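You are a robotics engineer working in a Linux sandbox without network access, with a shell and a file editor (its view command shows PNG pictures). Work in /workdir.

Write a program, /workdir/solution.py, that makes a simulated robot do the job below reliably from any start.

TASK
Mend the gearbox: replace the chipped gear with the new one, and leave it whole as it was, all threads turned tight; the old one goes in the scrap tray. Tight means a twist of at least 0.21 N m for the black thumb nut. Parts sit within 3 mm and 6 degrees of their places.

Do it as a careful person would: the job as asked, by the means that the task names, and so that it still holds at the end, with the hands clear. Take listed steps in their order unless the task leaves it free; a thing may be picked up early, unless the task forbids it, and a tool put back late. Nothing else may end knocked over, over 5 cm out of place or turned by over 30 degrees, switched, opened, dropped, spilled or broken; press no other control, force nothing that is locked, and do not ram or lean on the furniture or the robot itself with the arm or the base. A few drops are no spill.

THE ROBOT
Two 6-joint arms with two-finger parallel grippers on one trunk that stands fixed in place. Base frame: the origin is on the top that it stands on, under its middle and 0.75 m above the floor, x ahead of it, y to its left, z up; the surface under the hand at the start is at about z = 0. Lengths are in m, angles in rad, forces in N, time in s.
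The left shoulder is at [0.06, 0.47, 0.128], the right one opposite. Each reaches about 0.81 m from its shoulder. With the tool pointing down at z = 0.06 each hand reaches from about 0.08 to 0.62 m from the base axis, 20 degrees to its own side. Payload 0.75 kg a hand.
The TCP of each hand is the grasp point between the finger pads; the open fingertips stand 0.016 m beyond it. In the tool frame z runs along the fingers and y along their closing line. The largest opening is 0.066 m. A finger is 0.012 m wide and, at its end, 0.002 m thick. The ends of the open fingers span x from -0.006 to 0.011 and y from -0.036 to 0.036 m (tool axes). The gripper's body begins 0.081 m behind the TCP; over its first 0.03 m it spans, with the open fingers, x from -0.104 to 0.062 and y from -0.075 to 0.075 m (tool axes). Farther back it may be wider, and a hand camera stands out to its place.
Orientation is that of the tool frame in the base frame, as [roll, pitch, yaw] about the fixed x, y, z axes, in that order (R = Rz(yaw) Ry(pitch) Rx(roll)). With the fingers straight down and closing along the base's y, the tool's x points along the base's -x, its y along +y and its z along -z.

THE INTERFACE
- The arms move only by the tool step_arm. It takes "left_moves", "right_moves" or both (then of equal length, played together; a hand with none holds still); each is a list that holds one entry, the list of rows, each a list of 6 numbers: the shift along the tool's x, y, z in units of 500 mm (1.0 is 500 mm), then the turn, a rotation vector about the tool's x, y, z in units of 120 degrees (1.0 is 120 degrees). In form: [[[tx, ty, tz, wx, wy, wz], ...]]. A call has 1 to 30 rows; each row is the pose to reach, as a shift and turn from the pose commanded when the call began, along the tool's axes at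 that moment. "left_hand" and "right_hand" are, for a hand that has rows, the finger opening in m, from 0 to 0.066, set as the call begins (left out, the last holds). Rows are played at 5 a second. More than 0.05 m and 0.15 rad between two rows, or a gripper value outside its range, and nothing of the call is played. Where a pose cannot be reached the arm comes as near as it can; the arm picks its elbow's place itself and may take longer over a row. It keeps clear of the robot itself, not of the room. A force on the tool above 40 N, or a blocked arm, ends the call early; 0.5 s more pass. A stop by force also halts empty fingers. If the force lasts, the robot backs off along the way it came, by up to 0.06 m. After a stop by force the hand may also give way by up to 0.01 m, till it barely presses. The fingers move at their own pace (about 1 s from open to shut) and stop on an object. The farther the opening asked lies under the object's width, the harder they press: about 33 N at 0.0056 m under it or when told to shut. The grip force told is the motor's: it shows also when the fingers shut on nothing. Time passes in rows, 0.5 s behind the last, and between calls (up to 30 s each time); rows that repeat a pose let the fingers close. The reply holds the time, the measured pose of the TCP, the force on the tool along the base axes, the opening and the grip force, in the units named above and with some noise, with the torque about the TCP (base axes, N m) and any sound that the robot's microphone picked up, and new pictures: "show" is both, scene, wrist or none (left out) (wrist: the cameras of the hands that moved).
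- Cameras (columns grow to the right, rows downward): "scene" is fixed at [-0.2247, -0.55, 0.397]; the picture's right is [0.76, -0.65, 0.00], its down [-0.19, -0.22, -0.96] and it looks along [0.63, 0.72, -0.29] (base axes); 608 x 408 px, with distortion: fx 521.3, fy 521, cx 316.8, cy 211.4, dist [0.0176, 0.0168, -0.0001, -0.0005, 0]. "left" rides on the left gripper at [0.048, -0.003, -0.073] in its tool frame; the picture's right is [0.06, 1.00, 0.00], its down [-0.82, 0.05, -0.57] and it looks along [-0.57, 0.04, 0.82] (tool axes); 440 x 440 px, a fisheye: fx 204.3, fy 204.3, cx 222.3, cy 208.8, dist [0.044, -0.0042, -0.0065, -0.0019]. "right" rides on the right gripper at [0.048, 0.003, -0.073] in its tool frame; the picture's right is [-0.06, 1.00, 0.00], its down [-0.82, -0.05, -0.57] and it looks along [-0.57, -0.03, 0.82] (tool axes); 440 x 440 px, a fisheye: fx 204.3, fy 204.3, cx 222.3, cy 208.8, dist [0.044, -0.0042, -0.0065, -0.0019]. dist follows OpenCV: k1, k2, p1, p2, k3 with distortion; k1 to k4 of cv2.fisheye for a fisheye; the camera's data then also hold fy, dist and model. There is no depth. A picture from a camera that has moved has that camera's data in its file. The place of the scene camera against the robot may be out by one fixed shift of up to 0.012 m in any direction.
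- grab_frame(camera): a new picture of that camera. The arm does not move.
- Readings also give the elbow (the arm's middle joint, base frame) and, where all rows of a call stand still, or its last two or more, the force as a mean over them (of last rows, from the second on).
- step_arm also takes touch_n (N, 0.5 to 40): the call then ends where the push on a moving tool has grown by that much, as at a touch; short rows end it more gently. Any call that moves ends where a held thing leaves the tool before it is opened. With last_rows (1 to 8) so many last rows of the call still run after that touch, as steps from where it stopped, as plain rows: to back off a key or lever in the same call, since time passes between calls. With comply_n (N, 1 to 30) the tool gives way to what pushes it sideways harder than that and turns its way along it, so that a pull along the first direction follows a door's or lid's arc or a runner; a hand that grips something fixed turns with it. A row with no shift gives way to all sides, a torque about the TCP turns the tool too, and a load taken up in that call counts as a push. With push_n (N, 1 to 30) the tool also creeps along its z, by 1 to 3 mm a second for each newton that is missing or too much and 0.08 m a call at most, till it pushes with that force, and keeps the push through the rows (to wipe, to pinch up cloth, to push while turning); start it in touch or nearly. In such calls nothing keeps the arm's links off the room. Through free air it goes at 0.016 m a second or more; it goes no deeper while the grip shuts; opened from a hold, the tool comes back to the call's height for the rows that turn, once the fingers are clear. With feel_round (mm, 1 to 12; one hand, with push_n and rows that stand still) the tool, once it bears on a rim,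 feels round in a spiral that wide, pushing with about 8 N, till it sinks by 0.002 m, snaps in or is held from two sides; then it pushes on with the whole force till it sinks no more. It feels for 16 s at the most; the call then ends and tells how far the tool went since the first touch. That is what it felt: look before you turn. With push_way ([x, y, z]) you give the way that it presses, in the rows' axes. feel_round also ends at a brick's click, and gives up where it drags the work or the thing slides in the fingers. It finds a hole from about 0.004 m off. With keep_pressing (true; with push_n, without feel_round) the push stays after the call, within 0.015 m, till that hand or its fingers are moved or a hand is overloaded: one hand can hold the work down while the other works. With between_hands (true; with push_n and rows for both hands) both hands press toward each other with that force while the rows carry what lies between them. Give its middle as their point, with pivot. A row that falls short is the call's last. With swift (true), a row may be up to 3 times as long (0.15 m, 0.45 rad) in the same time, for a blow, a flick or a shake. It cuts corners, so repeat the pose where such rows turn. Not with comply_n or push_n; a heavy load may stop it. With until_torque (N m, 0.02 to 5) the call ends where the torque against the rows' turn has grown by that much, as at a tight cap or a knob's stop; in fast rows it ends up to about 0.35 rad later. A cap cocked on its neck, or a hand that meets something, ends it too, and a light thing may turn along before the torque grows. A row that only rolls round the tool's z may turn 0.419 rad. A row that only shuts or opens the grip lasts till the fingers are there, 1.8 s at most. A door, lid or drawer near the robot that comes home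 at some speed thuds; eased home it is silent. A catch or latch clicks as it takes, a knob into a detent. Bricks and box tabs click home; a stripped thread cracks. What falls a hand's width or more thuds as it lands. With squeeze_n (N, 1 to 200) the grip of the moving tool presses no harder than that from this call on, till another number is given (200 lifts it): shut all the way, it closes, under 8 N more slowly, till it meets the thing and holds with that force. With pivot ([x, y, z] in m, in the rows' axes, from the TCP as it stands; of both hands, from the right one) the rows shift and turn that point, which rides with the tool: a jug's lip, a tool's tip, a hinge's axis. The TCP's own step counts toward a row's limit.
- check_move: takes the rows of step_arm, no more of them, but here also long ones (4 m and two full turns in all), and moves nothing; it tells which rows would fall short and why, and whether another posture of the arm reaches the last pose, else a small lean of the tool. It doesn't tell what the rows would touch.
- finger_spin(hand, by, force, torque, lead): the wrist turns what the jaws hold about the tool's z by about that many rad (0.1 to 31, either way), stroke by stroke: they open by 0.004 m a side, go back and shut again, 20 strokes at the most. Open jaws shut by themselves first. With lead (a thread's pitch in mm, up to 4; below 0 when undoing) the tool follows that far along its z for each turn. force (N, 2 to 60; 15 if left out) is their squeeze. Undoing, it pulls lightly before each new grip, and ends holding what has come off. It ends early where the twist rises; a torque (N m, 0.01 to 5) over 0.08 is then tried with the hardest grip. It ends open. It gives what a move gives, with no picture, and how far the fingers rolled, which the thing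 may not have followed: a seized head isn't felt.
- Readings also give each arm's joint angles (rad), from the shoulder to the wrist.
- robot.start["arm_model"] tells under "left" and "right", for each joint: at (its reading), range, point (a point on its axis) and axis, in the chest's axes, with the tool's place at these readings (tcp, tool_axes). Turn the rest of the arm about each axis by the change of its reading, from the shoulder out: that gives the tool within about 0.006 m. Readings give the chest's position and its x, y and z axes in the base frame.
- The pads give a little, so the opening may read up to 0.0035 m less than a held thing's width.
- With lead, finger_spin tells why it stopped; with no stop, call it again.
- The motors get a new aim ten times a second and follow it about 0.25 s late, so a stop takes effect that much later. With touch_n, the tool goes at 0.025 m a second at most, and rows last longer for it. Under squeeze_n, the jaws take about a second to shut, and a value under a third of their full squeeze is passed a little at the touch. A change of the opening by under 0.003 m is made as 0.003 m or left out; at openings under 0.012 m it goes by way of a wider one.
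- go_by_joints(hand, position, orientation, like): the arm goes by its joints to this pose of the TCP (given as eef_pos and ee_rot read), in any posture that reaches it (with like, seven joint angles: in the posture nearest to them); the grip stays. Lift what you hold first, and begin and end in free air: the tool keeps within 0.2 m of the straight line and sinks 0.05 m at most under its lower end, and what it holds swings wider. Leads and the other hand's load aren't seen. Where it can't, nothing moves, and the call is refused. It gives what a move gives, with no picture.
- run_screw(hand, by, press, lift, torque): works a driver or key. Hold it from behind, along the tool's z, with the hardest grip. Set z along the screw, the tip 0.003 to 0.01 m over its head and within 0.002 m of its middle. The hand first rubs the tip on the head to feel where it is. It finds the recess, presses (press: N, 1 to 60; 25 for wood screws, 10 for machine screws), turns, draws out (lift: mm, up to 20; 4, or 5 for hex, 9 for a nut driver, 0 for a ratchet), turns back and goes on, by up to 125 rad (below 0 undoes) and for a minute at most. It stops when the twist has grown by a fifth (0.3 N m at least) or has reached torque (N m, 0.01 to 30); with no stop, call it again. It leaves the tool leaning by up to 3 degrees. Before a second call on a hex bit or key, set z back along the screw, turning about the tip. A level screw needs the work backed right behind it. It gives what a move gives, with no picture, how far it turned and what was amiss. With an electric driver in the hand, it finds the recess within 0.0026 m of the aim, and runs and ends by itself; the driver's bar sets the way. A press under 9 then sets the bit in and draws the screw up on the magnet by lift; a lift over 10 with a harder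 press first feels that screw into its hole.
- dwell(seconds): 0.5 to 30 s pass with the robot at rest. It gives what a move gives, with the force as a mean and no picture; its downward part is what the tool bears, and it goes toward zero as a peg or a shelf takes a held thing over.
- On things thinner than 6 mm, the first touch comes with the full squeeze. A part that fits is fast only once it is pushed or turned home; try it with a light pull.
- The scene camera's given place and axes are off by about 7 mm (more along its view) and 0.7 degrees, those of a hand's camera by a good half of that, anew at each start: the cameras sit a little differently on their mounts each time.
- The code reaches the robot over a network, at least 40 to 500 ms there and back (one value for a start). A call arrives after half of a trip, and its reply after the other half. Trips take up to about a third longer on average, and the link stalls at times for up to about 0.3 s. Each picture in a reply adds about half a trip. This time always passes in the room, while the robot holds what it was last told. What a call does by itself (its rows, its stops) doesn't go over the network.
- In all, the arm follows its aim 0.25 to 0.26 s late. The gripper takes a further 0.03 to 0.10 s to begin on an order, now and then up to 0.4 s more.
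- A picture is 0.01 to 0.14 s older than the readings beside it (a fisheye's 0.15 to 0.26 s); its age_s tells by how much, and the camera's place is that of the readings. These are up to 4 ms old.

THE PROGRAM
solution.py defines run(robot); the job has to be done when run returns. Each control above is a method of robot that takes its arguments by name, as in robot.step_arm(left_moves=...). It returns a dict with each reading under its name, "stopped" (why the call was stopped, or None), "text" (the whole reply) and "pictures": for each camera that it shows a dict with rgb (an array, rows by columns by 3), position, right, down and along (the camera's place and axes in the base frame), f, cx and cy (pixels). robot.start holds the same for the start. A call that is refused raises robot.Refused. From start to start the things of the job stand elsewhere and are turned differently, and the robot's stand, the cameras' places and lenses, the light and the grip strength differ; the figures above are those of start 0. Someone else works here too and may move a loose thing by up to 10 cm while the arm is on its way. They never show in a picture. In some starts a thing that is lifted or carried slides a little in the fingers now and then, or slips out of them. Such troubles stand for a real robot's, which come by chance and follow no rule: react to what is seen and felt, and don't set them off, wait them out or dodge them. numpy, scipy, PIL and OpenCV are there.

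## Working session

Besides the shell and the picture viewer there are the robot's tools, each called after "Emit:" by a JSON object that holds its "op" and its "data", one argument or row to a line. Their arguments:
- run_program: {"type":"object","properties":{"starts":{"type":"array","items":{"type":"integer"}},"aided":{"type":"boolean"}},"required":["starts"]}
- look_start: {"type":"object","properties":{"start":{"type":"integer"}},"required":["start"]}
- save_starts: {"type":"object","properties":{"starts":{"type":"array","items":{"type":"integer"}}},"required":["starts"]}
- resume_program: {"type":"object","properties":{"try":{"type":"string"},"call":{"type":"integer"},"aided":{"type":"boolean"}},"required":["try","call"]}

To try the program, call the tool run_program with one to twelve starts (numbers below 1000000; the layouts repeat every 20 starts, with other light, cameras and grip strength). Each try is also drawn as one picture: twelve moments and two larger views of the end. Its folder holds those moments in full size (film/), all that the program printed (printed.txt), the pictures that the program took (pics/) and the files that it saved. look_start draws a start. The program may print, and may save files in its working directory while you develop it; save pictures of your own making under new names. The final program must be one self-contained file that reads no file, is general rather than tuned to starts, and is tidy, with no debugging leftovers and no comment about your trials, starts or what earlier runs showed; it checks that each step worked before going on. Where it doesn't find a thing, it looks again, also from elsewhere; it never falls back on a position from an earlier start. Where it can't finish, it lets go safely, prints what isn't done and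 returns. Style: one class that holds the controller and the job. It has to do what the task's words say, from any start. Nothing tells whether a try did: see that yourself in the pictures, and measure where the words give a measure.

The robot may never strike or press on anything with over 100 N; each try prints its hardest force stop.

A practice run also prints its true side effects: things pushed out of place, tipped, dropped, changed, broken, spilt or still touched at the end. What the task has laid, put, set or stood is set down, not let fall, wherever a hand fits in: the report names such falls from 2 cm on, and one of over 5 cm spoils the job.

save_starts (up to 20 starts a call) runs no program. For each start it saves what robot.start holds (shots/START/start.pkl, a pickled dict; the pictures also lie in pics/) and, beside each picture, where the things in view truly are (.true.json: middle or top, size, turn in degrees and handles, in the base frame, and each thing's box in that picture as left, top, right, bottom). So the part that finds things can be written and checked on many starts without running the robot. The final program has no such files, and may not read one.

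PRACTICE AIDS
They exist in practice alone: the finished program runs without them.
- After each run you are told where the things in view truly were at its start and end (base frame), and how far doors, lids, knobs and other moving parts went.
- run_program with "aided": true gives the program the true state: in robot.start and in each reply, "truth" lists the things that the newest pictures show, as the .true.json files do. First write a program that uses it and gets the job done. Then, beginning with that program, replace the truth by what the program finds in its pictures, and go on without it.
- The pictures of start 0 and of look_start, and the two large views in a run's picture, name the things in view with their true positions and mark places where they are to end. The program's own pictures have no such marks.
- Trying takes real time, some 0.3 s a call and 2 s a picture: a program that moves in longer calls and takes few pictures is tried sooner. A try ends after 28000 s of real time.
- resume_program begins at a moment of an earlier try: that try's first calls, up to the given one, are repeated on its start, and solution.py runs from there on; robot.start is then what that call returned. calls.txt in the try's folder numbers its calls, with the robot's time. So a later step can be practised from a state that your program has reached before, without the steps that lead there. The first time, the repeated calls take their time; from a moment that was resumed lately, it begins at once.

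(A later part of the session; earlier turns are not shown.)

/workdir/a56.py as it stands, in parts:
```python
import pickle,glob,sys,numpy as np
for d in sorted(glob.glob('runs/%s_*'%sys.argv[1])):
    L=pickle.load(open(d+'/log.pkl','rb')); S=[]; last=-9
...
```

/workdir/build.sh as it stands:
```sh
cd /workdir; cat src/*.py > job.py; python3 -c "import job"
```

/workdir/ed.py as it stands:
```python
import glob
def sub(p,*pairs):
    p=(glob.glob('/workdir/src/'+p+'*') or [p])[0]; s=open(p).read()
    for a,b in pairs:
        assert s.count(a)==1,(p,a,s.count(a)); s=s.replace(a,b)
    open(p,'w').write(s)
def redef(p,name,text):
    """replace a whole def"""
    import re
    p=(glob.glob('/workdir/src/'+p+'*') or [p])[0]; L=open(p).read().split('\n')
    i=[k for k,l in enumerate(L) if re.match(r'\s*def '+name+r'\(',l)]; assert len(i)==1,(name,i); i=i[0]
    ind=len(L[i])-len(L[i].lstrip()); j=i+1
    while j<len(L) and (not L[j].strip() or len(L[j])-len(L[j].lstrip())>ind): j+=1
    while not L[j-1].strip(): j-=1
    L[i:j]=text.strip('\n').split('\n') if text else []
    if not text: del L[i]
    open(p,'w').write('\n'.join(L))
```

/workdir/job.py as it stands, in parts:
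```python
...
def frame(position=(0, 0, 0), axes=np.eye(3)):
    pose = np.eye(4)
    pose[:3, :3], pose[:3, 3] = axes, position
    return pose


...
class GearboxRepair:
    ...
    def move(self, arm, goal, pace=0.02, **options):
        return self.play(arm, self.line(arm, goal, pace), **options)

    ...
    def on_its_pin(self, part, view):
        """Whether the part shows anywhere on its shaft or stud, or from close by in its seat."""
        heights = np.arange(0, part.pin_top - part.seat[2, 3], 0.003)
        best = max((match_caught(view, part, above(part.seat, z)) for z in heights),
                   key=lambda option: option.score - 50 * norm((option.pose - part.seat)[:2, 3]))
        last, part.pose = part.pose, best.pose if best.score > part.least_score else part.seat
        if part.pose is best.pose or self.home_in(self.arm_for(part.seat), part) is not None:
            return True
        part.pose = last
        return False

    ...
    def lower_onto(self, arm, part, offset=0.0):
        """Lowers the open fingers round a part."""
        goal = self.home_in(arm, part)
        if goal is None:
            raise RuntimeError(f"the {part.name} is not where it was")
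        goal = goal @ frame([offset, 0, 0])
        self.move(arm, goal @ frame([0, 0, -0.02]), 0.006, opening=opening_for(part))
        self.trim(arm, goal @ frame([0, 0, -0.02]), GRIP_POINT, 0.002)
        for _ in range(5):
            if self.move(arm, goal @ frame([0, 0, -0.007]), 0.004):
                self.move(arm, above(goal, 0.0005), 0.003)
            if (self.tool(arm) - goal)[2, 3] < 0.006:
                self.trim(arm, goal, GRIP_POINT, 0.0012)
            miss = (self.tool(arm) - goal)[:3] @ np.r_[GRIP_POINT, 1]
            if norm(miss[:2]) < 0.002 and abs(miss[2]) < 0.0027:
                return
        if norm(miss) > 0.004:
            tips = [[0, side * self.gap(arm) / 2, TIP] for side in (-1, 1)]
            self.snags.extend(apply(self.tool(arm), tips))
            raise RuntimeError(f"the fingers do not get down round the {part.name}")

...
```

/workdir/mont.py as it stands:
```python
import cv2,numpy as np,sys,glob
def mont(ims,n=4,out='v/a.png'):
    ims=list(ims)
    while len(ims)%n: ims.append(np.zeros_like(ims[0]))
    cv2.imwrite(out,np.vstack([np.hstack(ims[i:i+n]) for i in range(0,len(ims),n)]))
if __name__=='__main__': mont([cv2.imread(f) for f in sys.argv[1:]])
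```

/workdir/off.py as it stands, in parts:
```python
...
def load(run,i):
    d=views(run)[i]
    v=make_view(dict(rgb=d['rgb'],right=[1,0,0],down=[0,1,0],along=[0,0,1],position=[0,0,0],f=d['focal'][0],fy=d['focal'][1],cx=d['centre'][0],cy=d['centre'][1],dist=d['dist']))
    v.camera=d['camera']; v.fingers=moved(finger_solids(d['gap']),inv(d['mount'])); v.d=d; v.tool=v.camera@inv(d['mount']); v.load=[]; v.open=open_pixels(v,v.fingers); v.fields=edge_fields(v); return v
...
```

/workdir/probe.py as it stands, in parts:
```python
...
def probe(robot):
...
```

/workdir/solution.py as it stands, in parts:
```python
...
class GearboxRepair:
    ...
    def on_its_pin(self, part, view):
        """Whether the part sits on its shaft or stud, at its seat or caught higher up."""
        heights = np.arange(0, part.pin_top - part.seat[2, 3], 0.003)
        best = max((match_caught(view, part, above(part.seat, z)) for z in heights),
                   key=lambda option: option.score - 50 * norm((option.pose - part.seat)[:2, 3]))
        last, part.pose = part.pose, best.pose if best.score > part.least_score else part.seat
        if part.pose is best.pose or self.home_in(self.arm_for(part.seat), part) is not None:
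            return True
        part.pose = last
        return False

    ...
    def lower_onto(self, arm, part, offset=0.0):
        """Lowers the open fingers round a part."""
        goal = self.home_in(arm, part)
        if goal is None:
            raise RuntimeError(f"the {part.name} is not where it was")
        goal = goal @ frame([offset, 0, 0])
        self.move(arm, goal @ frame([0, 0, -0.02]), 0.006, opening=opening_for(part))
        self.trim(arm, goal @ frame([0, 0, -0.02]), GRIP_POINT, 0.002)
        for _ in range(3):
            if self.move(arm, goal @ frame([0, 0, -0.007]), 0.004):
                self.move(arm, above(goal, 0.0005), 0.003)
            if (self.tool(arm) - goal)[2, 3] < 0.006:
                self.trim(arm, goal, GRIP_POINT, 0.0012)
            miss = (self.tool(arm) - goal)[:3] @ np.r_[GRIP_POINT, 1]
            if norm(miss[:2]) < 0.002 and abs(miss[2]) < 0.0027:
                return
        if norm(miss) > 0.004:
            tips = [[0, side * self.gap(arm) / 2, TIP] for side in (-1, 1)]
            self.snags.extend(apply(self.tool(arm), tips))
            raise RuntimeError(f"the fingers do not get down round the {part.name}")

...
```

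```bash
cd /workdir && python3 - <<'E'
from ed import *
sub('70',('''        for _ in range(3):
            if self.move(arm, goal @ frame([0, 0, -0.007]), 0.004):''','''        for _ in range(5):
            if self.move(arm, goal @ frame([0, 0, -0.007]), 0.004):'''))
sub('65',('''"""Whether the part sits on its shaft or stud, at its seat or caught higher up."""''','''"""Whether the part shows anywhere on its shaft or stud, or from close by in its seat."""'''))
E
./build.sh; awk 'length>100' job.py; python3 -m pyflakes job.py 2>/dev/null; python3 -c "import job" && cp job.py solution.py && cp job.py job_v11.py && rm -rf src_v11 && cp -r src src_v11; grep -n -i -E "open\(|pickle|truth|print\(|start [0-9]|trial|debug|TODO" solution.py; grep -c "^class " solution.py; wc -l solution.py
```

```text
630:def footprint(part):
638:                   for *centre, radius in footprint(part)], axis=0)
826:    rim = np.vstack([ring(radius - 0.002, 24) + [x, y] for x, y, _, radius in footprint(part)[::4]])
1311:        load = footprint(part)
1317:            margin = 0.045 + footprint(part)[-1].sum()
1764:                print(f"Trying again: {mishap}.")
1789:            print("The gearbox is mended.")
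1792:            print(f"Stopped: {mishap}. Not done: {', '.join(left) or 'take the hands clear'}.")
1
1797 solution.py
```

Emit:
{"op": "run_program", "data": {
  "starts": [840,841,842,843,844,845,846,847,848,849]
}}

```text
start 840: the program ran to its end; ended at 1878 s after 823 calls; force stops 0; side effects: none; picture: runs/047_start840/film.png
truly, at the start (base frame, m): twenty-eight-tooth gear middle [0.34, 0.098, 0.043], turned 96.0 degrees; sixteen-tooth gear middle [0.34, 0.142, 0.043], turned -90.0 degrees; new gear middle [0.405, 0.36, 0.011], turned 18.0 degrees; nineteen-tooth gear middle [0.34, 0.142, 0.056], turned -90.0 degrees; twenty-two-tooth gear middle [0.34, 0.098, 0.069], turned 98.0 degrees; twenty-two-tooth gear middle [0.34, 0.142, 0.069], turned -90.0 degrees; nineteen-tooth gear middle [0.34, 0.098, 0.082], turned 99.0 degrees; hub gear middle [0.34, 0.142, 0.088], turned -90.0 degrees; end plate middle [0.34, 0.12, 0.106], turned -90.0 degrees; black thumb nut middle [0.34, 0.212, 0.118], turned -90.0 degrees; black thumb nut middle [0.34, 0.028, 0.118], turned -90.0 degrees; chipped gear middle [0.34, 0.098, 0.056], turned 97.0 degrees; scrap tray top [0.326, -0.201, 0.004], turned -76.0 degrees; scrap tray middle [0.326, -0.201, 0.016], turned -76.0 degrees; packing card middle [0.389, 0.42, 0.003], turned -50.0 degrees; leaflet middle [0.64, 0.099, 0.133], turned -88.0 degrees
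truly, at the end (base frame, m): twenty-eight-tooth gear middle [0.34, 0.098, 0.043], turned 96.0 degrees; new gear middle [0.34, 0.098, 0.056], turned -1.0 degrees; nineteen-tooth gear middle [0.34, 0.142, 0.056], turned -94.0 degrees; twenty-two-tooth gear middle [0.34, 0.098, 0.069], turned 32.0 degrees; twenty-two-tooth gear middle [0.34, 0.142, 0.069], turned -73.0 degrees; nineteen-tooth gear middle [0.34, 0.098, 0.082], turned -90.0 degrees; hub gear middle [0.34, 0.142, 0.088], turned -76.0 degrees; end plate middle [0.34, 0.119, 0.106], turned -90.0 degrees; black thumb nut middle [0.34, 0.212, 0.118], turned -19.0 degrees; black thumb nut middle [0.34, 0.028, 0.118], turned -32.0 degrees; packing card middle [0.389, 0.421, 0.003], turned -50.0 degrees; scrap tray middle [0.326, -0.202, 0.016], turned -76.0 degrees
Trying again: the bronze collar slipped out of the fingers.
Trying again: the nineteen-tooth gear slipped out of the fingers.
Trying again: the right twenty-two-tooth gear has slid in the fingers.
Trying again: the end plate slipped out of the fingers.
The gearbox is mended.

start 841: the program ran to its end; ended at 1677 s after 753 calls; force stops 0; side effects: none; picture: runs/047_start841/film.png
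truly, at the start (base frame, m): twenty-eight-tooth gear middle [0.24, 0.098, 0.043], turned 96.0 degrees; sixteen-tooth gear middle [0.24, 0.142, 0.043], turned -90.0 degrees; new gear middle [0.382, 0.426, 0.013], turned 116.0 degrees; nineteen-tooth gear middle [0.24, 0.142, 0.056], turned -90.0 degrees; twenty-two-tooth gear middle [0.24, 0.098, 0.069], turned 98.0 degrees; twenty-two-tooth gear middle [0.24, 0.142, 0.069], turned -90.0 degrees; nineteen-tooth gear middle [0.24, 0.098, 0.082], turned 99.0 degrees; hub gear middle [0.24, 0.142, 0.088], turned -90.0 degrees; bronze collar middle [0.24, 0.098, 0.095], turned -90.0 degrees; end plate middle [0.24, 0.12, 0.106], turned -90.0 degrees; black thumb nut middle [0.24, 0.212, 0.118], turned -90.0 degrees; black thumb nut middle [0.24, 0.028, 0.118], turned -90.0 degrees; chipped gear middle [0.24, 0.098, 0.056], turned 97.0 degrees; scrap tray top [0.313, -0.222, 0.004], turned -108.0 degrees; scrap tray middle [0.313, -0.222, 0.016], turned -108.0 degrees; leaflet middle [0.544, 0.088, 0.133], turned -95.0 degrees
truly, at the end (base frame, m): twenty-eight-tooth gear middle [0.24, 0.098, 0.043], turned 96.0 degrees; sixteen-tooth gear middle [0.24, 0.142, 0.043], turned -91.0 degrees; new gear middle [0.24, 0.098, 0.056], turned -4.0 degrees; nineteen-tooth gear middle [0.24, 0.142, 0.056], turned -91.0 degrees; twenty-two-tooth gear middle [0.24, 0.098, 0.069], turned 79.0 degrees; twenty-two-tooth gear middle [0.24, 0.142, 0.069], turned -104.0 degrees; nineteen-tooth gear middle [0.24, 0.098, 0.082], turned 80.0 degrees; hub gear middle [0.24, 0.142, 0.088], turned -90.0 degrees; bronze collar middle [0.24, 0.098, 0.095], turned -85.0 degrees; end plate middle [0.24, 0.12, 0.106], turned -90.0 degrees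; black thumb nut middle [0.24, 0.212, 0.118], turned -20.0 degrees; black thumb nut middle [0.24, 0.028, 0.118], turned -17.0 degrees; chipped gear middle [0.316, -0.222, 0.011], turned -14.0 degrees; scrap tray top [0.313, -0.222, 0.004], turned -108.0 degrees; packing card middle [0.335, 0.4, 0.003], turned -122.0 degrees; scrap tray middle [0.313, -0.222, 0.016], turned -108.0 degrees
Trying again: the left twenty-two-tooth gear slipped out of the fingers.
The gearbox is mended.

start 842: the program ran to its end; ended at 1560 s after 786 calls; force stops 0; side effects: none; picture: runs/047_start842/film.png
truly, at the start (base frame, m): twenty-eight-tooth gear middle [0.29, 0.048, 0.043], turned 96.0 degrees; sixteen-tooth gear middle [0.29, 0.092, 0.043], turned -90.0 degrees; new gear middle [0.12, 0.203, 0.007], turned -127.0 degrees; nineteen-tooth gear middle [0.29, 0.092, 0.056], turned -90.0 degrees; twenty-two-tooth gear middle [0.29, 0.048, 0.069], turned 98.0 degrees; twenty-two-tooth gear middle [0.29, 0.092, 0.069], turned -90.0 degrees; nineteen-tooth gear middle [0.29, 0.048, 0.082], turned 99.0 degrees; hub gear middle [0.29, 0.092, 0.088], turned -90.0 degrees; end plate middle [0.29, 0.07, 0.106], turned -90.0 degrees; black thumb nut middle [0.29, 0.162, 0.118], turned -90.0 degrees; black thumb nut middle [0.29, -0.022, 0.118], turned -90.0 degrees; chipped gear middle [0.29, 0.048, 0.056], turned 97.0 degrees; scrap tray top [0.306, -0.206, 0.004], turned -103.0 degrees; scrap tray middle [0.306, -0.206, 0.016], turned -103.0 degrees; leaflet middle [0.539, 0.107, 0.133], turned -88.0 degrees; packing card middle [0.36, 0.33, 0.003], turned -87.0 degrees
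truly, at the end (base frame, m): twenty-eight-tooth gear middle [0.29, 0.048, 0.043], turned 96.0 degrees; sixteen-tooth gear middle [0.29, 0.092, 0.043], turned -90.0 degrees; new gear middle [0.29, 0.048, 0.056], turned -130.0 degrees; nineteen-tooth gear middle [0.29, 0.092, 0.056], turned -95.0 degrees; twenty-two-tooth gear middle [0.29, 0.048, 0.069], turned 115.0 degrees; twenty-two-tooth gear middle [0.29, 0.092, 0.069], turned -90.0 degrees; nineteen-tooth gear middle [0.29, 0.048, 0.082], turned 100.0 degrees; hub gear middle [0.29, 0.092, 0.088], turned -90.0 degrees; end plate middle [0.29, 0.07, 0.106], turned -90.0 degrees; black thumb nut middle [0.29, 0.162, 0.118], turned -22.0 degrees; black thumb nut middle [0.29, -0.022, 0.118], turned -23.0 degrees; chipped gear middle [0.308, -0.208, 0.011], turned -118.0 degrees; scrap tray top [0.306, -0.206, 0.004], turned -103.0 degrees; packing card middle [0.36, 0.33, 0.003], turned -87.0 degrees; scrap tray middle [0.306, -0.206, 0.016], turned -103.0 degrees
The gearbox is mended.

start 843: the program ran to its end; ended at 1649 s after 768 calls; force stops 0; side effects: none; picture: runs/047_start843/film.png
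truly, at the start (base frame, m): twenty-eight-tooth gear middle [0.34, 0.098, 0.043], turned 96.0 degrees; sixteen-tooth gear middle [0.34, 0.142, 0.043], turned -90.0 degrees; new gear middle [0.437, 0.167, 0.007], turned -176.0 degrees; nineteen-tooth gear middle [0.34, 0.142, 0.056], turned -90.0 degrees; twenty-two-tooth gear middle [0.34, 0.098, 0.069], turned 98.0 degrees; twenty-two-tooth gear middle [0.34, 0.142, 0.069], turned -90.0 degrees; nineteen-tooth gear middle [0.34, 0.098, 0.082], turned 99.0 degrees; hub gear middle [0.34, 0.142, 0.088], turned -90.0 degrees; end plate middle [0.34, 0.12, 0.106], turned -90.0 degrees; black thumb nut middle [0.34, 0.212, 0.118], turned -90.0 degrees; black thumb nut middle [0.34, 0.028, 0.118], turned -90.0 degrees; chipped gear middle [0.34, 0.098, 0.056], turned 97.0 degrees; scrap tray top [0.458, -0.18, 0.004], turned -109.0 degrees; scrap tray middle [0.458, -0.18, 0.016], turned -109.0 degrees; packing card middle [0.41, 0.38, 0.003], turned -87.0 degrees; leaflet middle [0.588, 0.253, 0.133], turned -89.0 degrees
truly, at the end (base frame, m): twenty-eight-tooth gear middle [0.34, 0.098, 0.043], turned 96.0 degrees; sixteen-tooth gear middle [0.34, 0.142, 0.043], turned -90.0 degrees; new gear middle [0.34, 0.098, 0.056], turned -158.0 degrees; nineteen-tooth gear middle [0.34, 0.142, 0.056], turned -96.0 degrees; twenty-two-tooth gear middle [0.34, 0.098, 0.069], turned 96.0 degrees; twenty-two-tooth gear middle [0.34, 0.142, 0.069], turned -73.0 degrees; nineteen-tooth gear middle [0.34, 0.098, 0.082], turned 101.0 degrees; hub gear middle [0.34, 0.142, 0.088], turned -91.0 degrees; end plate middle [0.34, 0.12, 0.106], turned -91.0 degrees; black thumb nut middle [0.34, 0.212, 0.118], turned -30.0 degrees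; black thumb nut middle [0.34, 0.028, 0.118], turned 45.0 degrees; chipped gear middle [0.459, -0.184, 0.011], turned -6.0 degrees; scrap tray top [0.458, -0.18, 0.004], turned -109.0 degrees; packing card middle [0.41, 0.38, 0.003], turned -87.0 degrees; scrap tray middle [0.458, -0.18, 0.016], turned -109.0 degrees; leaflet middle [0.588, 0.253, 0.133], turned -89.0 degrees
The gearbox is mended.

start 844: the program ran to its end; ended at 1604 s after 747 calls; force stops 0; side effects: none; picture: runs/047_start844/film.png
truly, at the start (base frame, m): twenty-eight-tooth gear middle [0.24, 0.098, 0.043], turned 96.0 degrees; sixteen-tooth gear middle [0.24, 0.142, 0.043], turned -90.0 degrees; new gear middle [0.171, 0.322, 0.007], turned -84.0 degrees; nineteen-tooth gear middle [0.24, 0.142, 0.056], turned -90.0 degrees; twenty-two-tooth gear middle [0.24, 0.098, 0.069], turned 98.0 degrees; twenty-two-tooth gear middle [0.24, 0.142, 0.069], turned -90.0 degrees; nineteen-tooth gear middle [0.24, 0.098, 0.082], turned 99.0 degrees; hub gear middle [0.24, 0.142, 0.088], turned -90.0 degrees; bronze collar middle [0.24, 0.098, 0.095], turned -90.0 degrees; end plate middle [0.24, 0.12, 0.106], turned -90.0 degrees; black thumb nut middle [0.24, 0.212, 0.118], turned -90.0 degrees; black thumb nut middle [0.24, 0.028, 0.118], turned -90.0 degrees; chipped gear middle [0.24, 0.098, 0.056], turned 97.0 degrees; scrap tray top [0.237, -0.159, 0.004], turned -86.0 degrees; packing card middle [0.31, 0.38, 0.003], turned -87.0 degrees; scrap tray middle [0.237, -0.159, 0.016], turned -86.0 degrees
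truly, at the end (base frame, m): twenty-eight-tooth gear middle [0.24, 0.098, 0.043], turned 96.0 degrees; sixteen-tooth gear middle [0.24, 0.142, 0.043], turned -90.0 degrees; new gear middle [0.24, 0.098, 0.056], turned -147.0 degrees; nineteen-tooth gear middle [0.24, 0.142, 0.056], turned -91.0 degrees; twenty-two-tooth gear middle [0.24, 0.098, 0.069], turned -16.0 degrees; twenty-two-tooth gear middle [0.24, 0.142, 0.069], turned -156.0 degrees; nineteen-tooth gear middle [0.24, 0.098, 0.082], turned 81.0 degrees; hub gear middle [0.24, 0.142, 0.088], turned -90.0 degrees; bronze collar middle [0.24, 0.098, 0.095], turned -90.0 degrees; end plate middle [0.24, 0.12, 0.106], turned -90.0 degrees; black thumb nut middle [0.24, 0.212, 0.118], turned -19.0 degrees; black thumb nut middle [0.24, 0.028, 0.118], turned -29.0 degrees; chipped gear middle [0.238, -0.161, 0.011], turned -161.0 degrees; scrap tray top [0.237, -0.159, 0.004], turned -86.0 degrees; packing card middle [0.31, 0.38, 0.003], turned -87.0 degrees; scrap tray middle [0.237, -0.159, 0.016], turned -86.0 degrees
The gearbox is mended.

start 845: the program ran to its end; ended at 1581 s after 782 calls; force stops 0; side effects: none; picture: runs/047_start845/film.png
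truly, at the start (base frame, m): twenty-eight-tooth gear middle [0.34, 0.048, 0.043], turned 96.0 degrees; sixteen-tooth gear middle [0.34, 0.092, 0.043], turned -90.0 degrees; new gear middle [0.422, 0.474, 0.007], turned -126.0 degrees; nineteen-tooth gear middle [0.34, 0.092, 0.056], turned -90.0 degrees; twenty-two-tooth gear middle [0.34, 0.048, 0.069], turned 98.0 degrees; twenty-two-tooth gear middle [0.34, 0.092, 0.069], turned -90.0 degrees; nineteen-tooth gear middle [0.34, 0.048, 0.082], turned 99.0 degrees; hub gear middle [0.34, 0.092, 0.088], turned -90.0 degrees; end plate middle [0.34, 0.07, 0.106], turned -90.0 degrees; black thumb nut middle [0.34, 0.162, 0.118], turned -90.0 degrees; black thumb nut middle [0.34, -0.022, 0.118], turned -90.0 degrees; chipped gear middle [0.34, 0.048, 0.056], turned 97.0 degrees; scrap tray top [0.472, -0.25, 0.004], turned -56.0 degrees; scrap tray middle [0.472, -0.25, 0.016], turned -56.0 degrees; leaflet middle [0.615, 0.074, 0.133], turned -92.0 degrees; packing card middle [0.41, 0.33, 0.003], turned -87.0 degrees
truly, at the end (base frame, m): twenty-eight-tooth gear middle [0.34, 0.048, 0.043], turned 96.0 degrees; sixteen-tooth gear middle [0.34, 0.092, 0.043], turned -91.0 degrees; new gear middle [0.34, 0.048, 0.056], turned -133.0 degrees; nineteen-tooth gear middle [0.34, 0.092, 0.056], turned -92.0 degrees; twenty-two-tooth gear middle [0.34, 0.048, 0.069], turned 161.0 degrees; twenty-two-tooth gear middle [0.34, 0.092, 0.069], turned -74.0 degrees; nineteen-tooth gear middle [0.34, 0.048, 0.082], turned 119.0 degrees; hub gear middle [0.34, 0.092, 0.088], turned -91.0 degrees; end plate middle [0.34, 0.07, 0.106], turned -90.0 degrees; black thumb nut middle [0.34, 0.162, 0.118], turned -23.0 degrees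; black thumb nut middle [0.34, -0.022, 0.118], turned -35.0 degrees; chipped gear middle [0.47, -0.251, 0.011], turned 24.0 degrees; scrap tray top [0.472, -0.25, 0.004], turned -56.0 degrees; packing card middle [0.41, 0.33, 0.003], turned -87.0 degrees; scrap tray middle [0.472, -0.25, 0.016], turned -56.0 degrees
The gearbox is mended.

start 846: the program ran to its end; ended at 1936 s after 924 calls; force stops 0; side effects: none; picture: runs/047_start846/film.png
truly, at the start (base frame, m): twenty-eight-tooth gear middle [0.34, 0.098, 0.043], turned 96.0 degrees; sixteen-tooth gear middle [0.34, 0.142, 0.043], turned -90.0 degrees; new gear middle [0.465, 0.114, 0.007], turned -118.0 degrees; nineteen-tooth gear middle [0.34, 0.142, 0.056], turned -90.0 degrees; twenty-two-tooth gear middle [0.34, 0.098, 0.069], turned 98.0 degrees; twenty-two-tooth gear middle [0.34, 0.142, 0.069], turned -90.0 degrees; nineteen-tooth gear middle [0.34, 0.098, 0.082], turned 99.0 degrees; hub gear middle [0.34, 0.142, 0.088], turned -90.0 degrees; end plate middle [0.34, 0.12, 0.106], turned -90.0 degrees; black thumb nut middle [0.34, 0.212, 0.118], turned -90.0 degrees; black thumb nut middle [0.34, 0.028, 0.118], turned -90.0 degrees; chipped gear middle [0.34, 0.098, 0.056], turned 97.0 degrees; scrap tray top [0.362, -0.224, 0.004], turned -115.0 degrees; scrap tray middle [0.362, -0.224, 0.016], turned -115.0 degrees; packing card middle [0.41, 0.38, 0.003], turned -87.0 degrees; leaflet middle [0.622, 0.079, 0.133], turned -92.0 degrees
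truly, at the end (base frame, m): twenty-eight-tooth gear middle [0.34, 0.098, 0.043], turned 96.0 degrees; sixteen-tooth gear middle [0.34, 0.142, 0.043], turned -90.0 degrees; new gear middle [0.34, 0.098, 0.056], turned -74.0 degrees; nineteen-tooth gear middle [0.34, 0.142, 0.056], turned -93.0 degrees; twenty-two-tooth gear middle [0.34, 0.098, 0.069], turned 82.0 degrees; twenty-two-tooth gear middle [0.34, 0.142, 0.069], turned -90.0 degrees; nineteen-tooth gear middle [0.34, 0.098, 0.082], turned 119.0 degrees; hub gear middle [0.34, 0.142, 0.088], turned -90.0 degrees; end plate middle [0.34, 0.12, 0.106], turned -90.0 degrees; black thumb nut middle [0.34, 0.212, 0.118], turned 1.0 degrees; black thumb nut middle [0.34, 0.028, 0.118], turned -56.0 degrees; chipped gear middle [0.362, -0.225, 0.011], turned -10.0 degrees; scrap tray top [0.362, -0.224, 0.004], turned -115.0 degrees; packing card middle [0.41, 0.38, 0.003], turned -87.0 degrees; scrap tray middle [0.362, -0.224, 0.016], turned -115.0 degrees
Trying again: the hub gear slipped out of the fingers.
Trying again: the end plate slipped out of the fingers.
Trying again: the left thumb nut slipped out of the fingers.
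The gearbox is mended.

start 847: the program ran to its end; ended at 1740 s after 762 calls; force stops 0; side effects: none; picture: runs/047_start847/film.png
truly, at the start (base frame, m): twenty-eight-tooth gear middle [0.34, -0.002, 0.043], turned 96.0 degrees; sixteen-tooth gear middle [0.34, 0.042, 0.043], turned -90.0 degrees; new gear middle [0.425, 0.304, 0.013], turned -46.0 degrees; nineteen-tooth gear middle [0.34, 0.042, 0.056], turned -90.0 degrees; twenty-two-tooth gear middle [0.34, -0.002, 0.069], turned 98.0 degrees; twenty-two-tooth gear middle [0.34, 0.042, 0.069], turned -90.0 degrees; nineteen-tooth gear middle [0.34, -0.002, 0.082], turned 99.0 degrees; hub gear middle [0.34, 0.042, 0.088], turned -90.0 degrees; end plate middle [0.34, 0.02, 0.106], turned -90.0 degrees; black thumb nut middle [0.34, 0.112, 0.118], turned -90.0 degrees; black thumb nut middle [0.34, -0.072, 0.118], turned -90.0 degrees; chipped gear middle [0.34, -0.002, 0.056], turned 97.0 degrees; scrap tray top [0.426, -0.235, 0.004], turned -102.0 degrees; scrap tray middle [0.426, -0.235, 0.016], turned -102.0 degrees; packing card middle [0.371, 0.291, 0.003], turned -52.0 degrees; leaflet middle [0.615, 0.012, 0.133], turned -92.0 degrees
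truly, at the end (base frame, m): twenty-eight-tooth gear middle [0.34, -0.002, 0.043], turned 96.0 degrees; new gear middle [0.34, -0.002, 0.056], turned -161.0 degrees; nineteen-tooth gear middle [0.34, 0.042, 0.056], turned -91.0 degrees; twenty-two-tooth gear middle [0.34, -0.002, 0.069], turned 115.0 degrees; twenty-two-tooth gear middle [0.34, 0.042, 0.069], turned -74.0 degrees; nineteen-tooth gear middle [0.34, -0.002, 0.082], turned 176.0 degrees; hub gear middle [0.34, 0.042, 0.088], turned -106.0 degrees; end plate middle [0.34, 0.019, 0.106], turned -90.0 degrees; black thumb nut middle [0.34, 0.112, 0.118], turned -18.0 degrees; black thumb nut middle [0.34, -0.072, 0.118], turned 148.0 degrees; chipped gear middle [0.427, -0.234, 0.011], turned -3.0 degrees; scrap tray top [0.426, -0.235, 0.004], turned -102.0 degrees; packing card middle [0.37, 0.291, 0.003], turned -52.0 degrees; scrap tray middle [0.426, -0.235, 0.016], turned -102.0 degrees
The gearbox is mended.

start 848: the program ran to its end; ended at 1477 s after 785 calls; force stops 0; side effects: none; picture: runs/047_start848/film.png
truly, at the start (base frame, m): twenty-eight-tooth gear middle [0.29, -0.002, 0.043], turned 96.0 degrees; new gear middle [0.532, 0.22, 0.007], turned 66.0 degrees; nineteen-tooth gear middle [0.29, 0.042, 0.056], turned -90.0 degrees; twenty-two-tooth gear middle [0.29, -0.002, 0.069], turned 98.0 degrees; twenty-two-tooth gear middle [0.29, 0.042, 0.069], turned -90.0 degrees; nineteen-tooth gear middle [0.29, -0.002, 0.082], turned 99.0 degrees; hub gear middle [0.29, 0.042, 0.088], turned -90.0 degrees; end plate middle [0.29, 0.02, 0.106], turned -90.0 degrees; black thumb nut middle [0.29, 0.112, 0.118], turned -90.0 degrees; black thumb nut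 middle [0.29, -0.072, 0.118], turned -90.0 degrees; chipped gear middle [0.29, -0.002, 0.056], turned 97.0 degrees; scrap tray top [0.295, -0.272, 0.004], turned -68.0 degrees; scrap tray middle [0.295, -0.272, 0.016], turned -68.0 degrees; leaflet middle [0.576, -0.07, 0.133], turned -88.0 degrees; packing card middle [0.36, 0.28, 0.003], turned -87.0 degrees
truly, at the end (base frame, m): twenty-eight-tooth gear middle [0.29, -0.002, 0.043], turned 96.0 degrees; new gear middle [0.29, -0.002, 0.056], turned -90.0 degrees; twenty-two-tooth gear middle [0.29, -0.002, 0.069], turned 98.0 degrees; twenty-two-tooth gear middle [0.29, 0.042, 0.069], turned -90.0 degrees; nineteen-tooth gear middle [0.29, -0.002, 0.082], turned 99.0 degrees; hub gear middle [0.29, 0.042, 0.088], turned -90.0 degrees; end plate middle [0.29, 0.019, 0.106], turned -90.0 degrees; black thumb nut middle [0.29, 0.112, 0.118], turned -28.0 degrees; black thumb nut middle [0.29, -0.072, 0.118], turned -51.0 degrees; chipped gear middle [0.296, -0.272, 0.011], turned 27.0 degrees; scrap tray top [0.295, -0.272, 0.004], turned -68.0 degrees; scrap tray middle [0.295, -0.272, 0.016], turned -68.0 degrees; packing card middle [0.36, 0.28, 0.003], turned -87.0 degrees
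The gearbox is mended.

start 849: the program ran to its end; ended at 1429 s after 721 calls; force stops 0; side effects: none; picture: runs/047_start849/film.png
truly, at the start (base frame, m): twenty-eight-tooth gear middle [0.29, -0.002, 0.043], turned 96.0 degrees; new gear middle [0.464, 0.286, 0.007], turned -129.0 degrees; twenty-two-tooth gear middle [0.29, -0.002, 0.069], turned 98.0 degrees; nineteen-tooth gear middle [0.29, -0.002, 0.082], turned 99.0 degrees; hub gear middle [0.29, 0.042, 0.088], turned -90.0 degrees; end plate middle [0.29, 0.02, 0.106], turned -90.0 degrees; black thumb nut middle [0.29, 0.112, 0.118], turned -90.0 degrees; black thumb nut middle [0.29, -0.072, 0.118], turned -90.0 degrees; chipped gear middle [0.29, -0.002, 0.056], turned 97.0 degrees; scrap tray top [0.366, -0.236, 0.004], turned -77.0 degrees; packing card middle [0.36, 0.28, 0.003], turned -87.0 degrees; leaflet middle [0.597, 0.003, 0.133], turned -93.0 degrees; scrap tray middle [0.366, -0.236, 0.016], turned -77.0 degrees
truly, at the end (base frame, m): twenty-eight-tooth gear middle [0.29, -0.002, 0.043], turned 96.0 degrees; new gear middle [0.29, -0.002, 0.056], turned 156.0 degrees; twenty-two-tooth gear middle [0.29, -0.002, 0.069], turned 82.0 degrees; nineteen-tooth gear middle [0.29, -0.002, 0.082], turned 81.0 degrees; hub gear middle [0.29, 0.042, 0.088], turned -90.0 degrees; end plate middle [0.29, 0.02, 0.106], turned -90.0 degrees; black thumb nut middle [0.29, 0.112, 0.118], turned -85.0 degrees; black thumb nut middle [0.29, -0.072, 0.118], turned -50.0 degrees; chipped gear middle [0.368, -0.235, 0.011], turned 25.0 degrees; scrap tray top [0.366, -0.236, 0.004], turned -77.0 degrees; packing card middle [0.36, 0.28, 0.003], turned -87.0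 degrees; scrap tray middle [0.366, -0.236, 0.016], turned -77.0 degrees
Trying again: the left thumb nut is not where it was.
The gearbox is mended.
```

```bash
cd /workdir; ls runs/047_start840 | head; ls runs/047_start840/pics | wc -l; ls runs/047_start840/pics | sed -n '1,6p'; sed -n '1,3p;400,403p' runs/047_start840/calls.txt | cut -c1-260; cat $(ls runs/047_start840/pics/*.json | sed -n 50p) | cut -c1-700; echo; cat probe.py
```

```text
calls.txt
film
film.png
pics
printed.txt
solution.py
260
000_left.json
000_left.png
000_right.json
000_right.png
000_scene.json
000_scene.png
1 3.6 s step_arm
2 7.7 s step_arm
3 9.1 s dwell
400 936.6 s step_arm
401 938.1 s dwell
402 938.5 s grab_frame
403 942.4 s step_arm
{"position": [0.3082, 0.1315, 0.2413], "right": [0.9774, 0.0768, 0.1969], "down": [-0.0369, -0.8553, 0.5168], "along": [0.2081, -0.5124, -0.8332], "f": 204.3, "cx": 222.3, "cy": 208.8, "fy": 204.3, "dist": [0.044, -0.0042, -0.0065, -0.0019], "model": "fisheye", "age_s": 0.208}

"""dev only: after a finished try, measures the twist at which each nut starts to turn on"""
from dev import *
def probe(robot):
    n=int(os.getcwd().split('start')[-1].split('_')[0])
    first=pickle.load(open(f'/workdir/shots/{n}/start.pkl','rb'))
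    class R:
        Refused=robot.Refused; start={**first,**{k:v for k,v in robot.start.items() if k not in('pictures','truth')}}
        def __getattr__(s,k): return getattr(robot,k)
    R.start.pop('truth',None)
    def body(s):
        views=[]
        for name in('right','left'): s.calibrate(s.arms[name]); views+=s.survey(s.arms[name])
        s.chart_tall_things(); s.spot_tray(views)
        for nut in s.stack[:2]:
            arm=s.arm_for(nut.pose); s.lower_onto(arm,nut,GRIP_POINT[0]); s.step(arm,[[0,0,-.003,0,0,0]]); s.regrip(arm,nut,1)
            def yaw():
                T=[t for c in(arm.name,) for t in robot.grab_frame(camera=c)['truth'] if t['name']=='black thumb nut']
                return max(T,key=lambda t:t['centre'][1]*np.sign(nut.seat[1,3]))['yaw']
            tz=lambda:-np.dot(s.reply[arm.name+'_ft_torque'],chain(arm,arm.q)[0][:3,2])
            s.roll(arm,1.0); s.trim(arm,downward([*nut.seat[:2,3],.13],heading(s.tool(arm))),np.zeros(3),.0012)
            y0=yaw(); s.set_fingers(arm,0,squeeze_n=200); w0=s.wrist(arm)
            for way,count in((-1,24),(1,36)):
                out=[]
                for _ in range(count):
                    s.step(arm,[[0,0,0,0,0,way*.02]]*3); out.append('%d/%d:%d'%(round(np.degrees(s.wrist(arm)-w0)),y0-yaw(),round(100*tz())))
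                print(nut.name,way,' '.join(out))
            s.let_go(arm,nut)
    session(R(),body)
```

```bash
cd /workdir && cat > chk.py <<'E'
"""chk.py RUN: per try, the last picture over the shafts before the plate is fetched for good"""
import sys,glob,json,cv2,numpy as np
from mont import mont
ims=[]
for d in sorted(glob.glob('runs/%s_*'%sys.argv[1])):
    F=sorted(glob.glob(d+'/pics/*.json'))[3:]; P=np.array([json.load(open(f))['position'] for f in F])
    t=open(d+'/printed.txt').read(); low=P[:,2]<.17
    print(d[-3:],''.join('.' if l else 'G' for l in low[-45:]),len(F))
    begins=[i for i in range(2,len(F)) if low[i] and not low[i-1] and not low[i-2] and P[i-1,2]<P[i-2,2]+.02]
    i=int(dict(a.split('=') for a in sys.argv[2:]).get(d[-3:],begins[-3]-1))
    im=cv2.resize(cv2.imread(F[i][:-4]+'png')[90:290,120:320],(256,256),interpolation=cv2.INTER_CUBIC); cv2.putText(im,'%s #%d'%(d[-3:],i),(2,14),0,.5,(255,0,255),2); ims.append(im)
mont(ims,5)
E
python3 chk.py 047
```

```text
840 .G....GG..GG...GG...GG..GG.G...GG..GG..GGGGGG 127
841 ..G....GG..GG..GG..GG..GG..GG..GG..GG..GGGGGG 115
842 ....GG..GG..GGG..GG..GG..GG..GG..GGG..GGGGGGG 115
843 ..G..GG..GG..GG..GG...GG..GG..GG...GG..GGGGGG 120
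844 ..G....GG..GG..GG..GG..GG..GG..GG..GG..GGGGGG 114
845 ....GG...GGG..GGG..GG..GG..GG..GG..GG..GGGGGG 115
846 ..GG..GG.G...GG..GG..GG.....G......G...GGGGGG 147
847 ...GGG..GG..GG...GG...GG..GG..GGG..GG..GGGGGG 113
848 ...GG..GGG..GG..GG..GG...GG..GG..GG...GGGGGGG 113
849 ...GG..GG..GG..GG..GG...GG..GG..GG.G...GGGGGG 112
```

View /workdir/v/a.png

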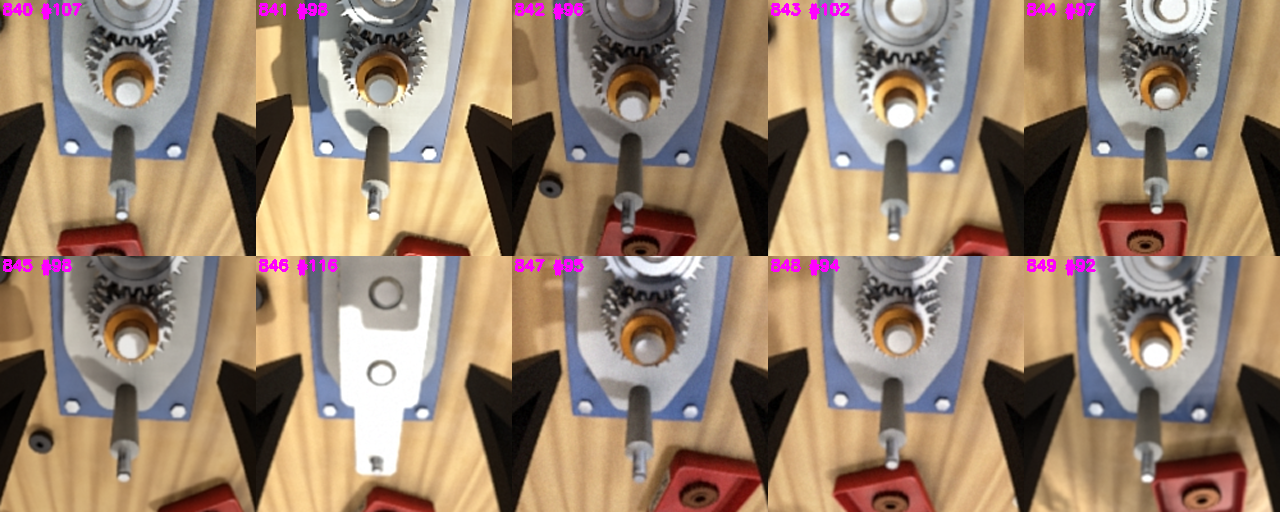

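```bash
cd /workdir && python3 - <<'E'
import glob,cv2
from mont import mont
ims=[]
for s,i in ((846,109),(840,107),(840,123),(849,79)):
    F=sorted(glob.glob('runs/047_start%d/pics/*.png'%s))[3:]
    im=cv2.resize(cv2.imread(F[i])[70:350,80:360],(320,320),interpolation=cv2.INTER_CUBIC); cv2.putText(im,'%d #%d'%(s,i),(2,14),0,.5,(255,0,255),2); ims.append(im)
mont(ims,4)
E
cmp solution.py job_v11.py && cat > solution.py <<'E'
import sys; sys.path.insert(0,'/workdir')
from probe import probe
def run(robot): probe(robot)
E
```

```text
(no output)
```

View /workdir/v/a.png

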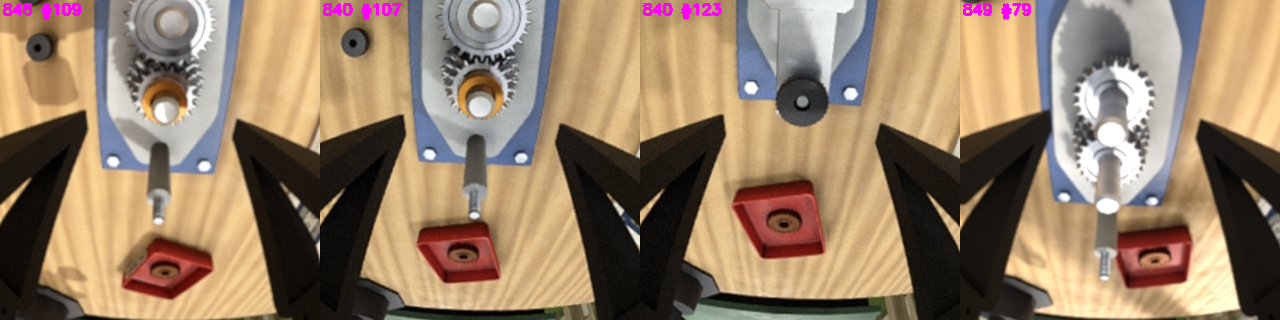

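Emit:
{"op": "save_starts", "data": {
  "starts": [841,846,849]
}}

```text
shots/841: start.pkl, pics/000_scene.true.json, pics/000_right.true.json, pics/000_left.true.json
shots/846: start.pkl, pics/000_scene.true.json, pics/000_right.true.json, pics/000_left.true.json
shots/849: start.pkl, pics/000_scene.true.json, pics/000_right.true.json, pics/000_left.true.json
```

Emit:
{"op": "resume_program", "data": {
  "try": "047_start841",
  "call": 753,
  "aided": true
}}

```text
start 841: the program ran to its end; ended at 2104 s after 367 calls; force stops 0; side effects: none; picture: runs/049_start841/film.png
truly, at the start (base frame, m): twenty-eight-tooth gear middle [0.24, 0.098, 0.043], turned 96.0 degrees; sixteen-tooth gear middle [0.24, 0.142, 0.043], turned -90.0 degrees; new gear middle [0.382, 0.426, 0.013], turned 116.0 degrees; nineteen-tooth gear middle [0.24, 0.142, 0.056], turned -90.0 degrees; twenty-two-tooth gear middle [0.24, 0.098, 0.069], turned 98.0 degrees; twenty-two-tooth gear middle [0.24, 0.142, 0.069], turned -90.0 degrees; nineteen-tooth gear middle [0.24, 0.098, 0.082], turned 99.0 degrees; hub gear middle [0.24, 0.142, 0.088], turned -90.0 degrees; bronze collar middle [0.24, 0.098, 0.095], turned -90.0 degrees; end plate middle [0.24, 0.12, 0.106], turned -90.0 degrees; black thumb nut middle [0.24, 0.212, 0.118], turned -90.0 degrees; black thumb nut middle [0.24, 0.028, 0.118], turned -90.0 degrees; chipped gear middle [0.24, 0.098, 0.056], turned 97.0 degrees; scrap tray top [0.313, -0.222, 0.004], turned -108.0 degrees; scrap tray middle [0.313, -0.222, 0.016], turned -108.0 degrees; leaflet middle [0.544, 0.088, 0.133], turned -95.0 degrees
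truly, at the end (base frame, m): twenty-eight-tooth gear middle [0.24, 0.098, 0.043], turned 96.0 degrees; sixteen-tooth gear middle [0.24, 0.142, 0.043], turned -91.0 degrees; new gear middle [0.24, 0.098, 0.056], turned -4.0 degrees; nineteen-tooth gear middle [0.24, 0.142, 0.056], turned -91.0 degrees; twenty-two-tooth gear middle [0.24, 0.098, 0.069], turned 79.0 degrees; twenty-two-tooth gear middle [0.24, 0.142, 0.069], turned -104.0 degrees; nineteen-tooth gear middle [0.24, 0.098, 0.082], turned 80.0 degrees; hub gear middle [0.24, 0.142, 0.088], turned -90.0 degrees; bronze collar middle [0.24, 0.098, 0.095], turned -85.0 degrees; end plate middle [0.24, 0.12, 0.106], turned -90.0 degrees; black thumb nut middle [0.24, 0.212, 0.118], turned -21.0 degrees; black thumb nut middle [0.24, 0.028, 0.118], turned -22.0 degrees; chipped gear middle [0.316, -0.222, 0.011], turned -14.0 degrees; scrap tray top [0.313, -0.222, 0.004], turned -108.0 degrees; scrap tray middle [0.313, -0.222, 0.016], turned -108.0 degrees; leaflet middle [0.544, 0.088, 0.133], turned -95.0 degrees
left thumb nut -1 0/0:-19 0/0:-40 -2/-1:-43 -3/-2:-40 -4/-3:-35 -5/-4:-36 -7/-6:-39 -8/-7:-31 -9/-8:-29 -10/-9:-27 -12/-11:-25 -13/-12:-22 -14/-13:-18 -15/-14:-20 -16/-15:-16 -18/-17:-9 -19/-18:-9 -20/-19:-15 -21/-20:-10 -22/-22:-9 -24/-23:-10 -25/-24:-5 -26/-25:-6 -27/-26:-7
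left thumb nut 1 -27/-26:-1 -26/-25:0 -24/-24:4 -23/-23:1 -22/-22:5 -21/-21:8 -20/-20:9 -19/-19:12 -18/-18:10 -16/-17:15 -16/-16:18 -14/-15:16 -13/-14:20 -12/-13:16 -11/-12:16 -10/-12:26 -9/-11:22 -8/-10:20 -7/-9:27 -6/-9:32 -5/-8:36 -4/-7:30 -2/-6:34 -2/-6:35 0/-5:36 1/-5:39 2/-4:43 3/-3:47 4/-2:45 5/-2:49 6/-1:52 7/-1:50 8/0:45 9/0:55 11/0:45 11/1:52
right thumb nut -1 0/0:-22 -1/0:-24 -2/0:-25 -3/0:-19 -5/-1:-15 -6/-1:-18 -7/-1:-17 -8/-1:-13 -9/-1:-13 -11/-1:-14 -11/-1:-18 -13/-1:-24 -13/-2:-33 -14/-2:-29 -16/-3:-38 -17/-4:-32 -18/-5:-28 -19/-7:-27 -21/-8:-21 -22/-9:-18 -23/-10:-24 -24/-11:-16 -26/-13:-15 -27/-14:-13
right thumb nut 1 -27/-14:5 -26/-13:13 -24/-12:18 -24/-11:16 -23/-10:20 -21/-9:24 -21/-8:29 -19/-7:25 -18/-6:32 -17/-6:31 -16/-5:33 -15/-4:37 -14/-3:31 -13/-3:37 -12/-2:39 -11/-1:47 -10/-1:46 -9/0:48 -8/0:46 -7/1:50 -5/1:45 -4/2:46 -3/2:50 -2/2:53 -1/3:48 1/3:45 2/3:45 3/4:46 4/4:42 5/4:42 7/4:25 8/4:23 9/4:22 10/4:30 12/5:29 13/5:34
```

Emit:
{"op": "resume_program", "data": {
  "try": "047_start846",
  "call": 924,
  "aided": true
}}

```text
start 846: the program ran to its end; ended at 2339 s after 369 calls; force stops 0; side effects: none; picture: runs/050_start846/film.png
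truly, at the start (base frame, m): twenty-eight-tooth gear middle [0.34, 0.098, 0.043], turned 96.0 degrees; sixteen-tooth gear middle [0.34, 0.142, 0.043], turned -90.0 degrees; new gear middle [0.465, 0.114, 0.007], turned -118.0 degrees; nineteen-tooth gear middle [0.34, 0.142, 0.056], turned -90.0 degrees; twenty-two-tooth gear middle [0.34, 0.098, 0.069], turned 98.0 degrees; twenty-two-tooth gear middle [0.34, 0.142, 0.069], turned -90.0 degrees; nineteen-tooth gear middle [0.34, 0.098, 0.082], turned 99.0 degrees; hub gear middle [0.34, 0.142, 0.088], turned -90.0 degrees; end plate middle [0.34, 0.12, 0.106], turned -90.0 degrees; black thumb nut middle [0.34, 0.212, 0.118], turned -90.0 degrees; black thumb nut middle [0.34, 0.028, 0.118], turned -90.0 degrees; chipped gear middle [0.34, 0.098, 0.056], turned 97.0 degrees; scrap tray top [0.362, -0.224, 0.004], turned -115.0 degrees; scrap tray middle [0.362, -0.224, 0.016], turned -115.0 degrees; packing card middle [0.41, 0.38, 0.003], turned -87.0 degrees; leaflet middle [0.622, 0.079, 0.133], turned -92.0 degrees
truly, at the end (base frame, m): twenty-eight-tooth gear middle [0.34, 0.098, 0.043], turned 96.0 degrees; sixteen-tooth gear middle [0.34, 0.142, 0.043], turned -90.0 degrees; new gear middle [0.34, 0.098, 0.056], turned -74.0 degrees; nineteen-tooth gear middle [0.34, 0.142, 0.056], turned -93.0 degrees; twenty-two-tooth gear middle [0.34, 0.098, 0.069], turned 82.0 degrees; twenty-two-tooth gear middle [0.34, 0.142, 0.069], turned -90.0 degrees; nineteen-tooth gear middle [0.34, 0.098, 0.082], turned 119.0 degrees; hub gear middle [0.34, 0.142, 0.088], turned -90.0 degrees; end plate middle [0.34, 0.12, 0.106], turned -90.0 degrees; black thumb nut middle [0.34, 0.212, 0.118], turned -2.0 degrees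; black thumb nut middle [0.34, 0.028, 0.118], turned -54.0 degrees; chipped gear middle [0.362, -0.225, 0.011], turned -10.0 degrees; scrap tray top [0.362, -0.224, 0.004], turned -115.0 degrees; leaflet middle [0.622, 0.079, 0.133], turned -92.0 degrees; scrap tray middle [0.362, -0.224, 0.016], turned -115.0 degrees; packing card middle [0.41, 0.38, 0.003], turned -87.0 degrees
left thumb nut -1 0/0:-20 -1/0:-21 -2/0:-22 -3/0:-20 -5/0:-8 -6/-1:-17 -7/-1:-23 -8/-1:-28 -9/-1:-32 -10/-1:-34 -11/-2:-30 -12/-2:-43 -13/-2:-45 -14/-4:-38 -15/-5:-38 -17/-6:-34 -18/-7:-32 -19/-8:-29 -20/-9:-27 -22/-11:-27 -23/-12:-17 -24/-13:-20 -25/-14:-18 -26/-15:-17
left thumb nut 1 -26/-15:7 -26/-14:15 -25/-14:15 -23/-13:20 -23/-12:19 -21/-11:23 -20/-11:23 -19/-10:27 -18/-9:33 -17/-9:24 -16/-8:34 -15/-7:32 -14/-6:34 -13/-5:36 -12/-5:38 -11/-4:41 -10/-3:43 -8/-3:47 -8/-2:47 -6/-2:47 -5/-1:51 -4/-1:52 -3/0:50 -2/0:51 0/1:51 0/1:52 2/1:46 3/2:50 4/2:52 6/2:36 6/2:46 8/3:44 9/3:45 11/3:20 12/3:26 13/3:27
right thumb nut -1 0/0:-21 -1/-1:-40 -2/-1:-46 -3/-2:-41 -4/-3:-40 -5/-4:-44 -6/-5:-38 -8/-6:-38 -9/-8:-35 -10/-9:-31 -11/-10:-28 -13/-11:-25 -14/-12:-22 -15/-13:-21 -16/-15:-18 -18/-16:-13 -19/-17:-15 -20/-18:-11 -21/-20:-9 -22/-21:-11 -24/-22:-4 -25/-24:-5 -26/-25:-5 -27/-26:-7
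right thumb nut 1 -27/-26:5 -25/-25:7 -24/-24:3 -23/-22:9 -22/-22:2 -21/-21:13 -20/-20:10 -19/-19:12 -18/-17:15 -17/-17:9 -15/-15:18 -15/-15:18 -13/-14:21 -12/-13:23 -11/-13:25 -10/-12:25 -9/-11:27 -8/-11:29 -7/-10:30 -6/-9:31 -4/-9:34 -4/-8:36 -2/-8:35 -1/-7:34 0/-6:39 1/-6:38 2/-5:42 3/-5:44 4/-5:44 5/-4:47 7/-4:43 8/-3:46 9/-3:42 10/-3:40 11/-3:39 12/-2:34
```

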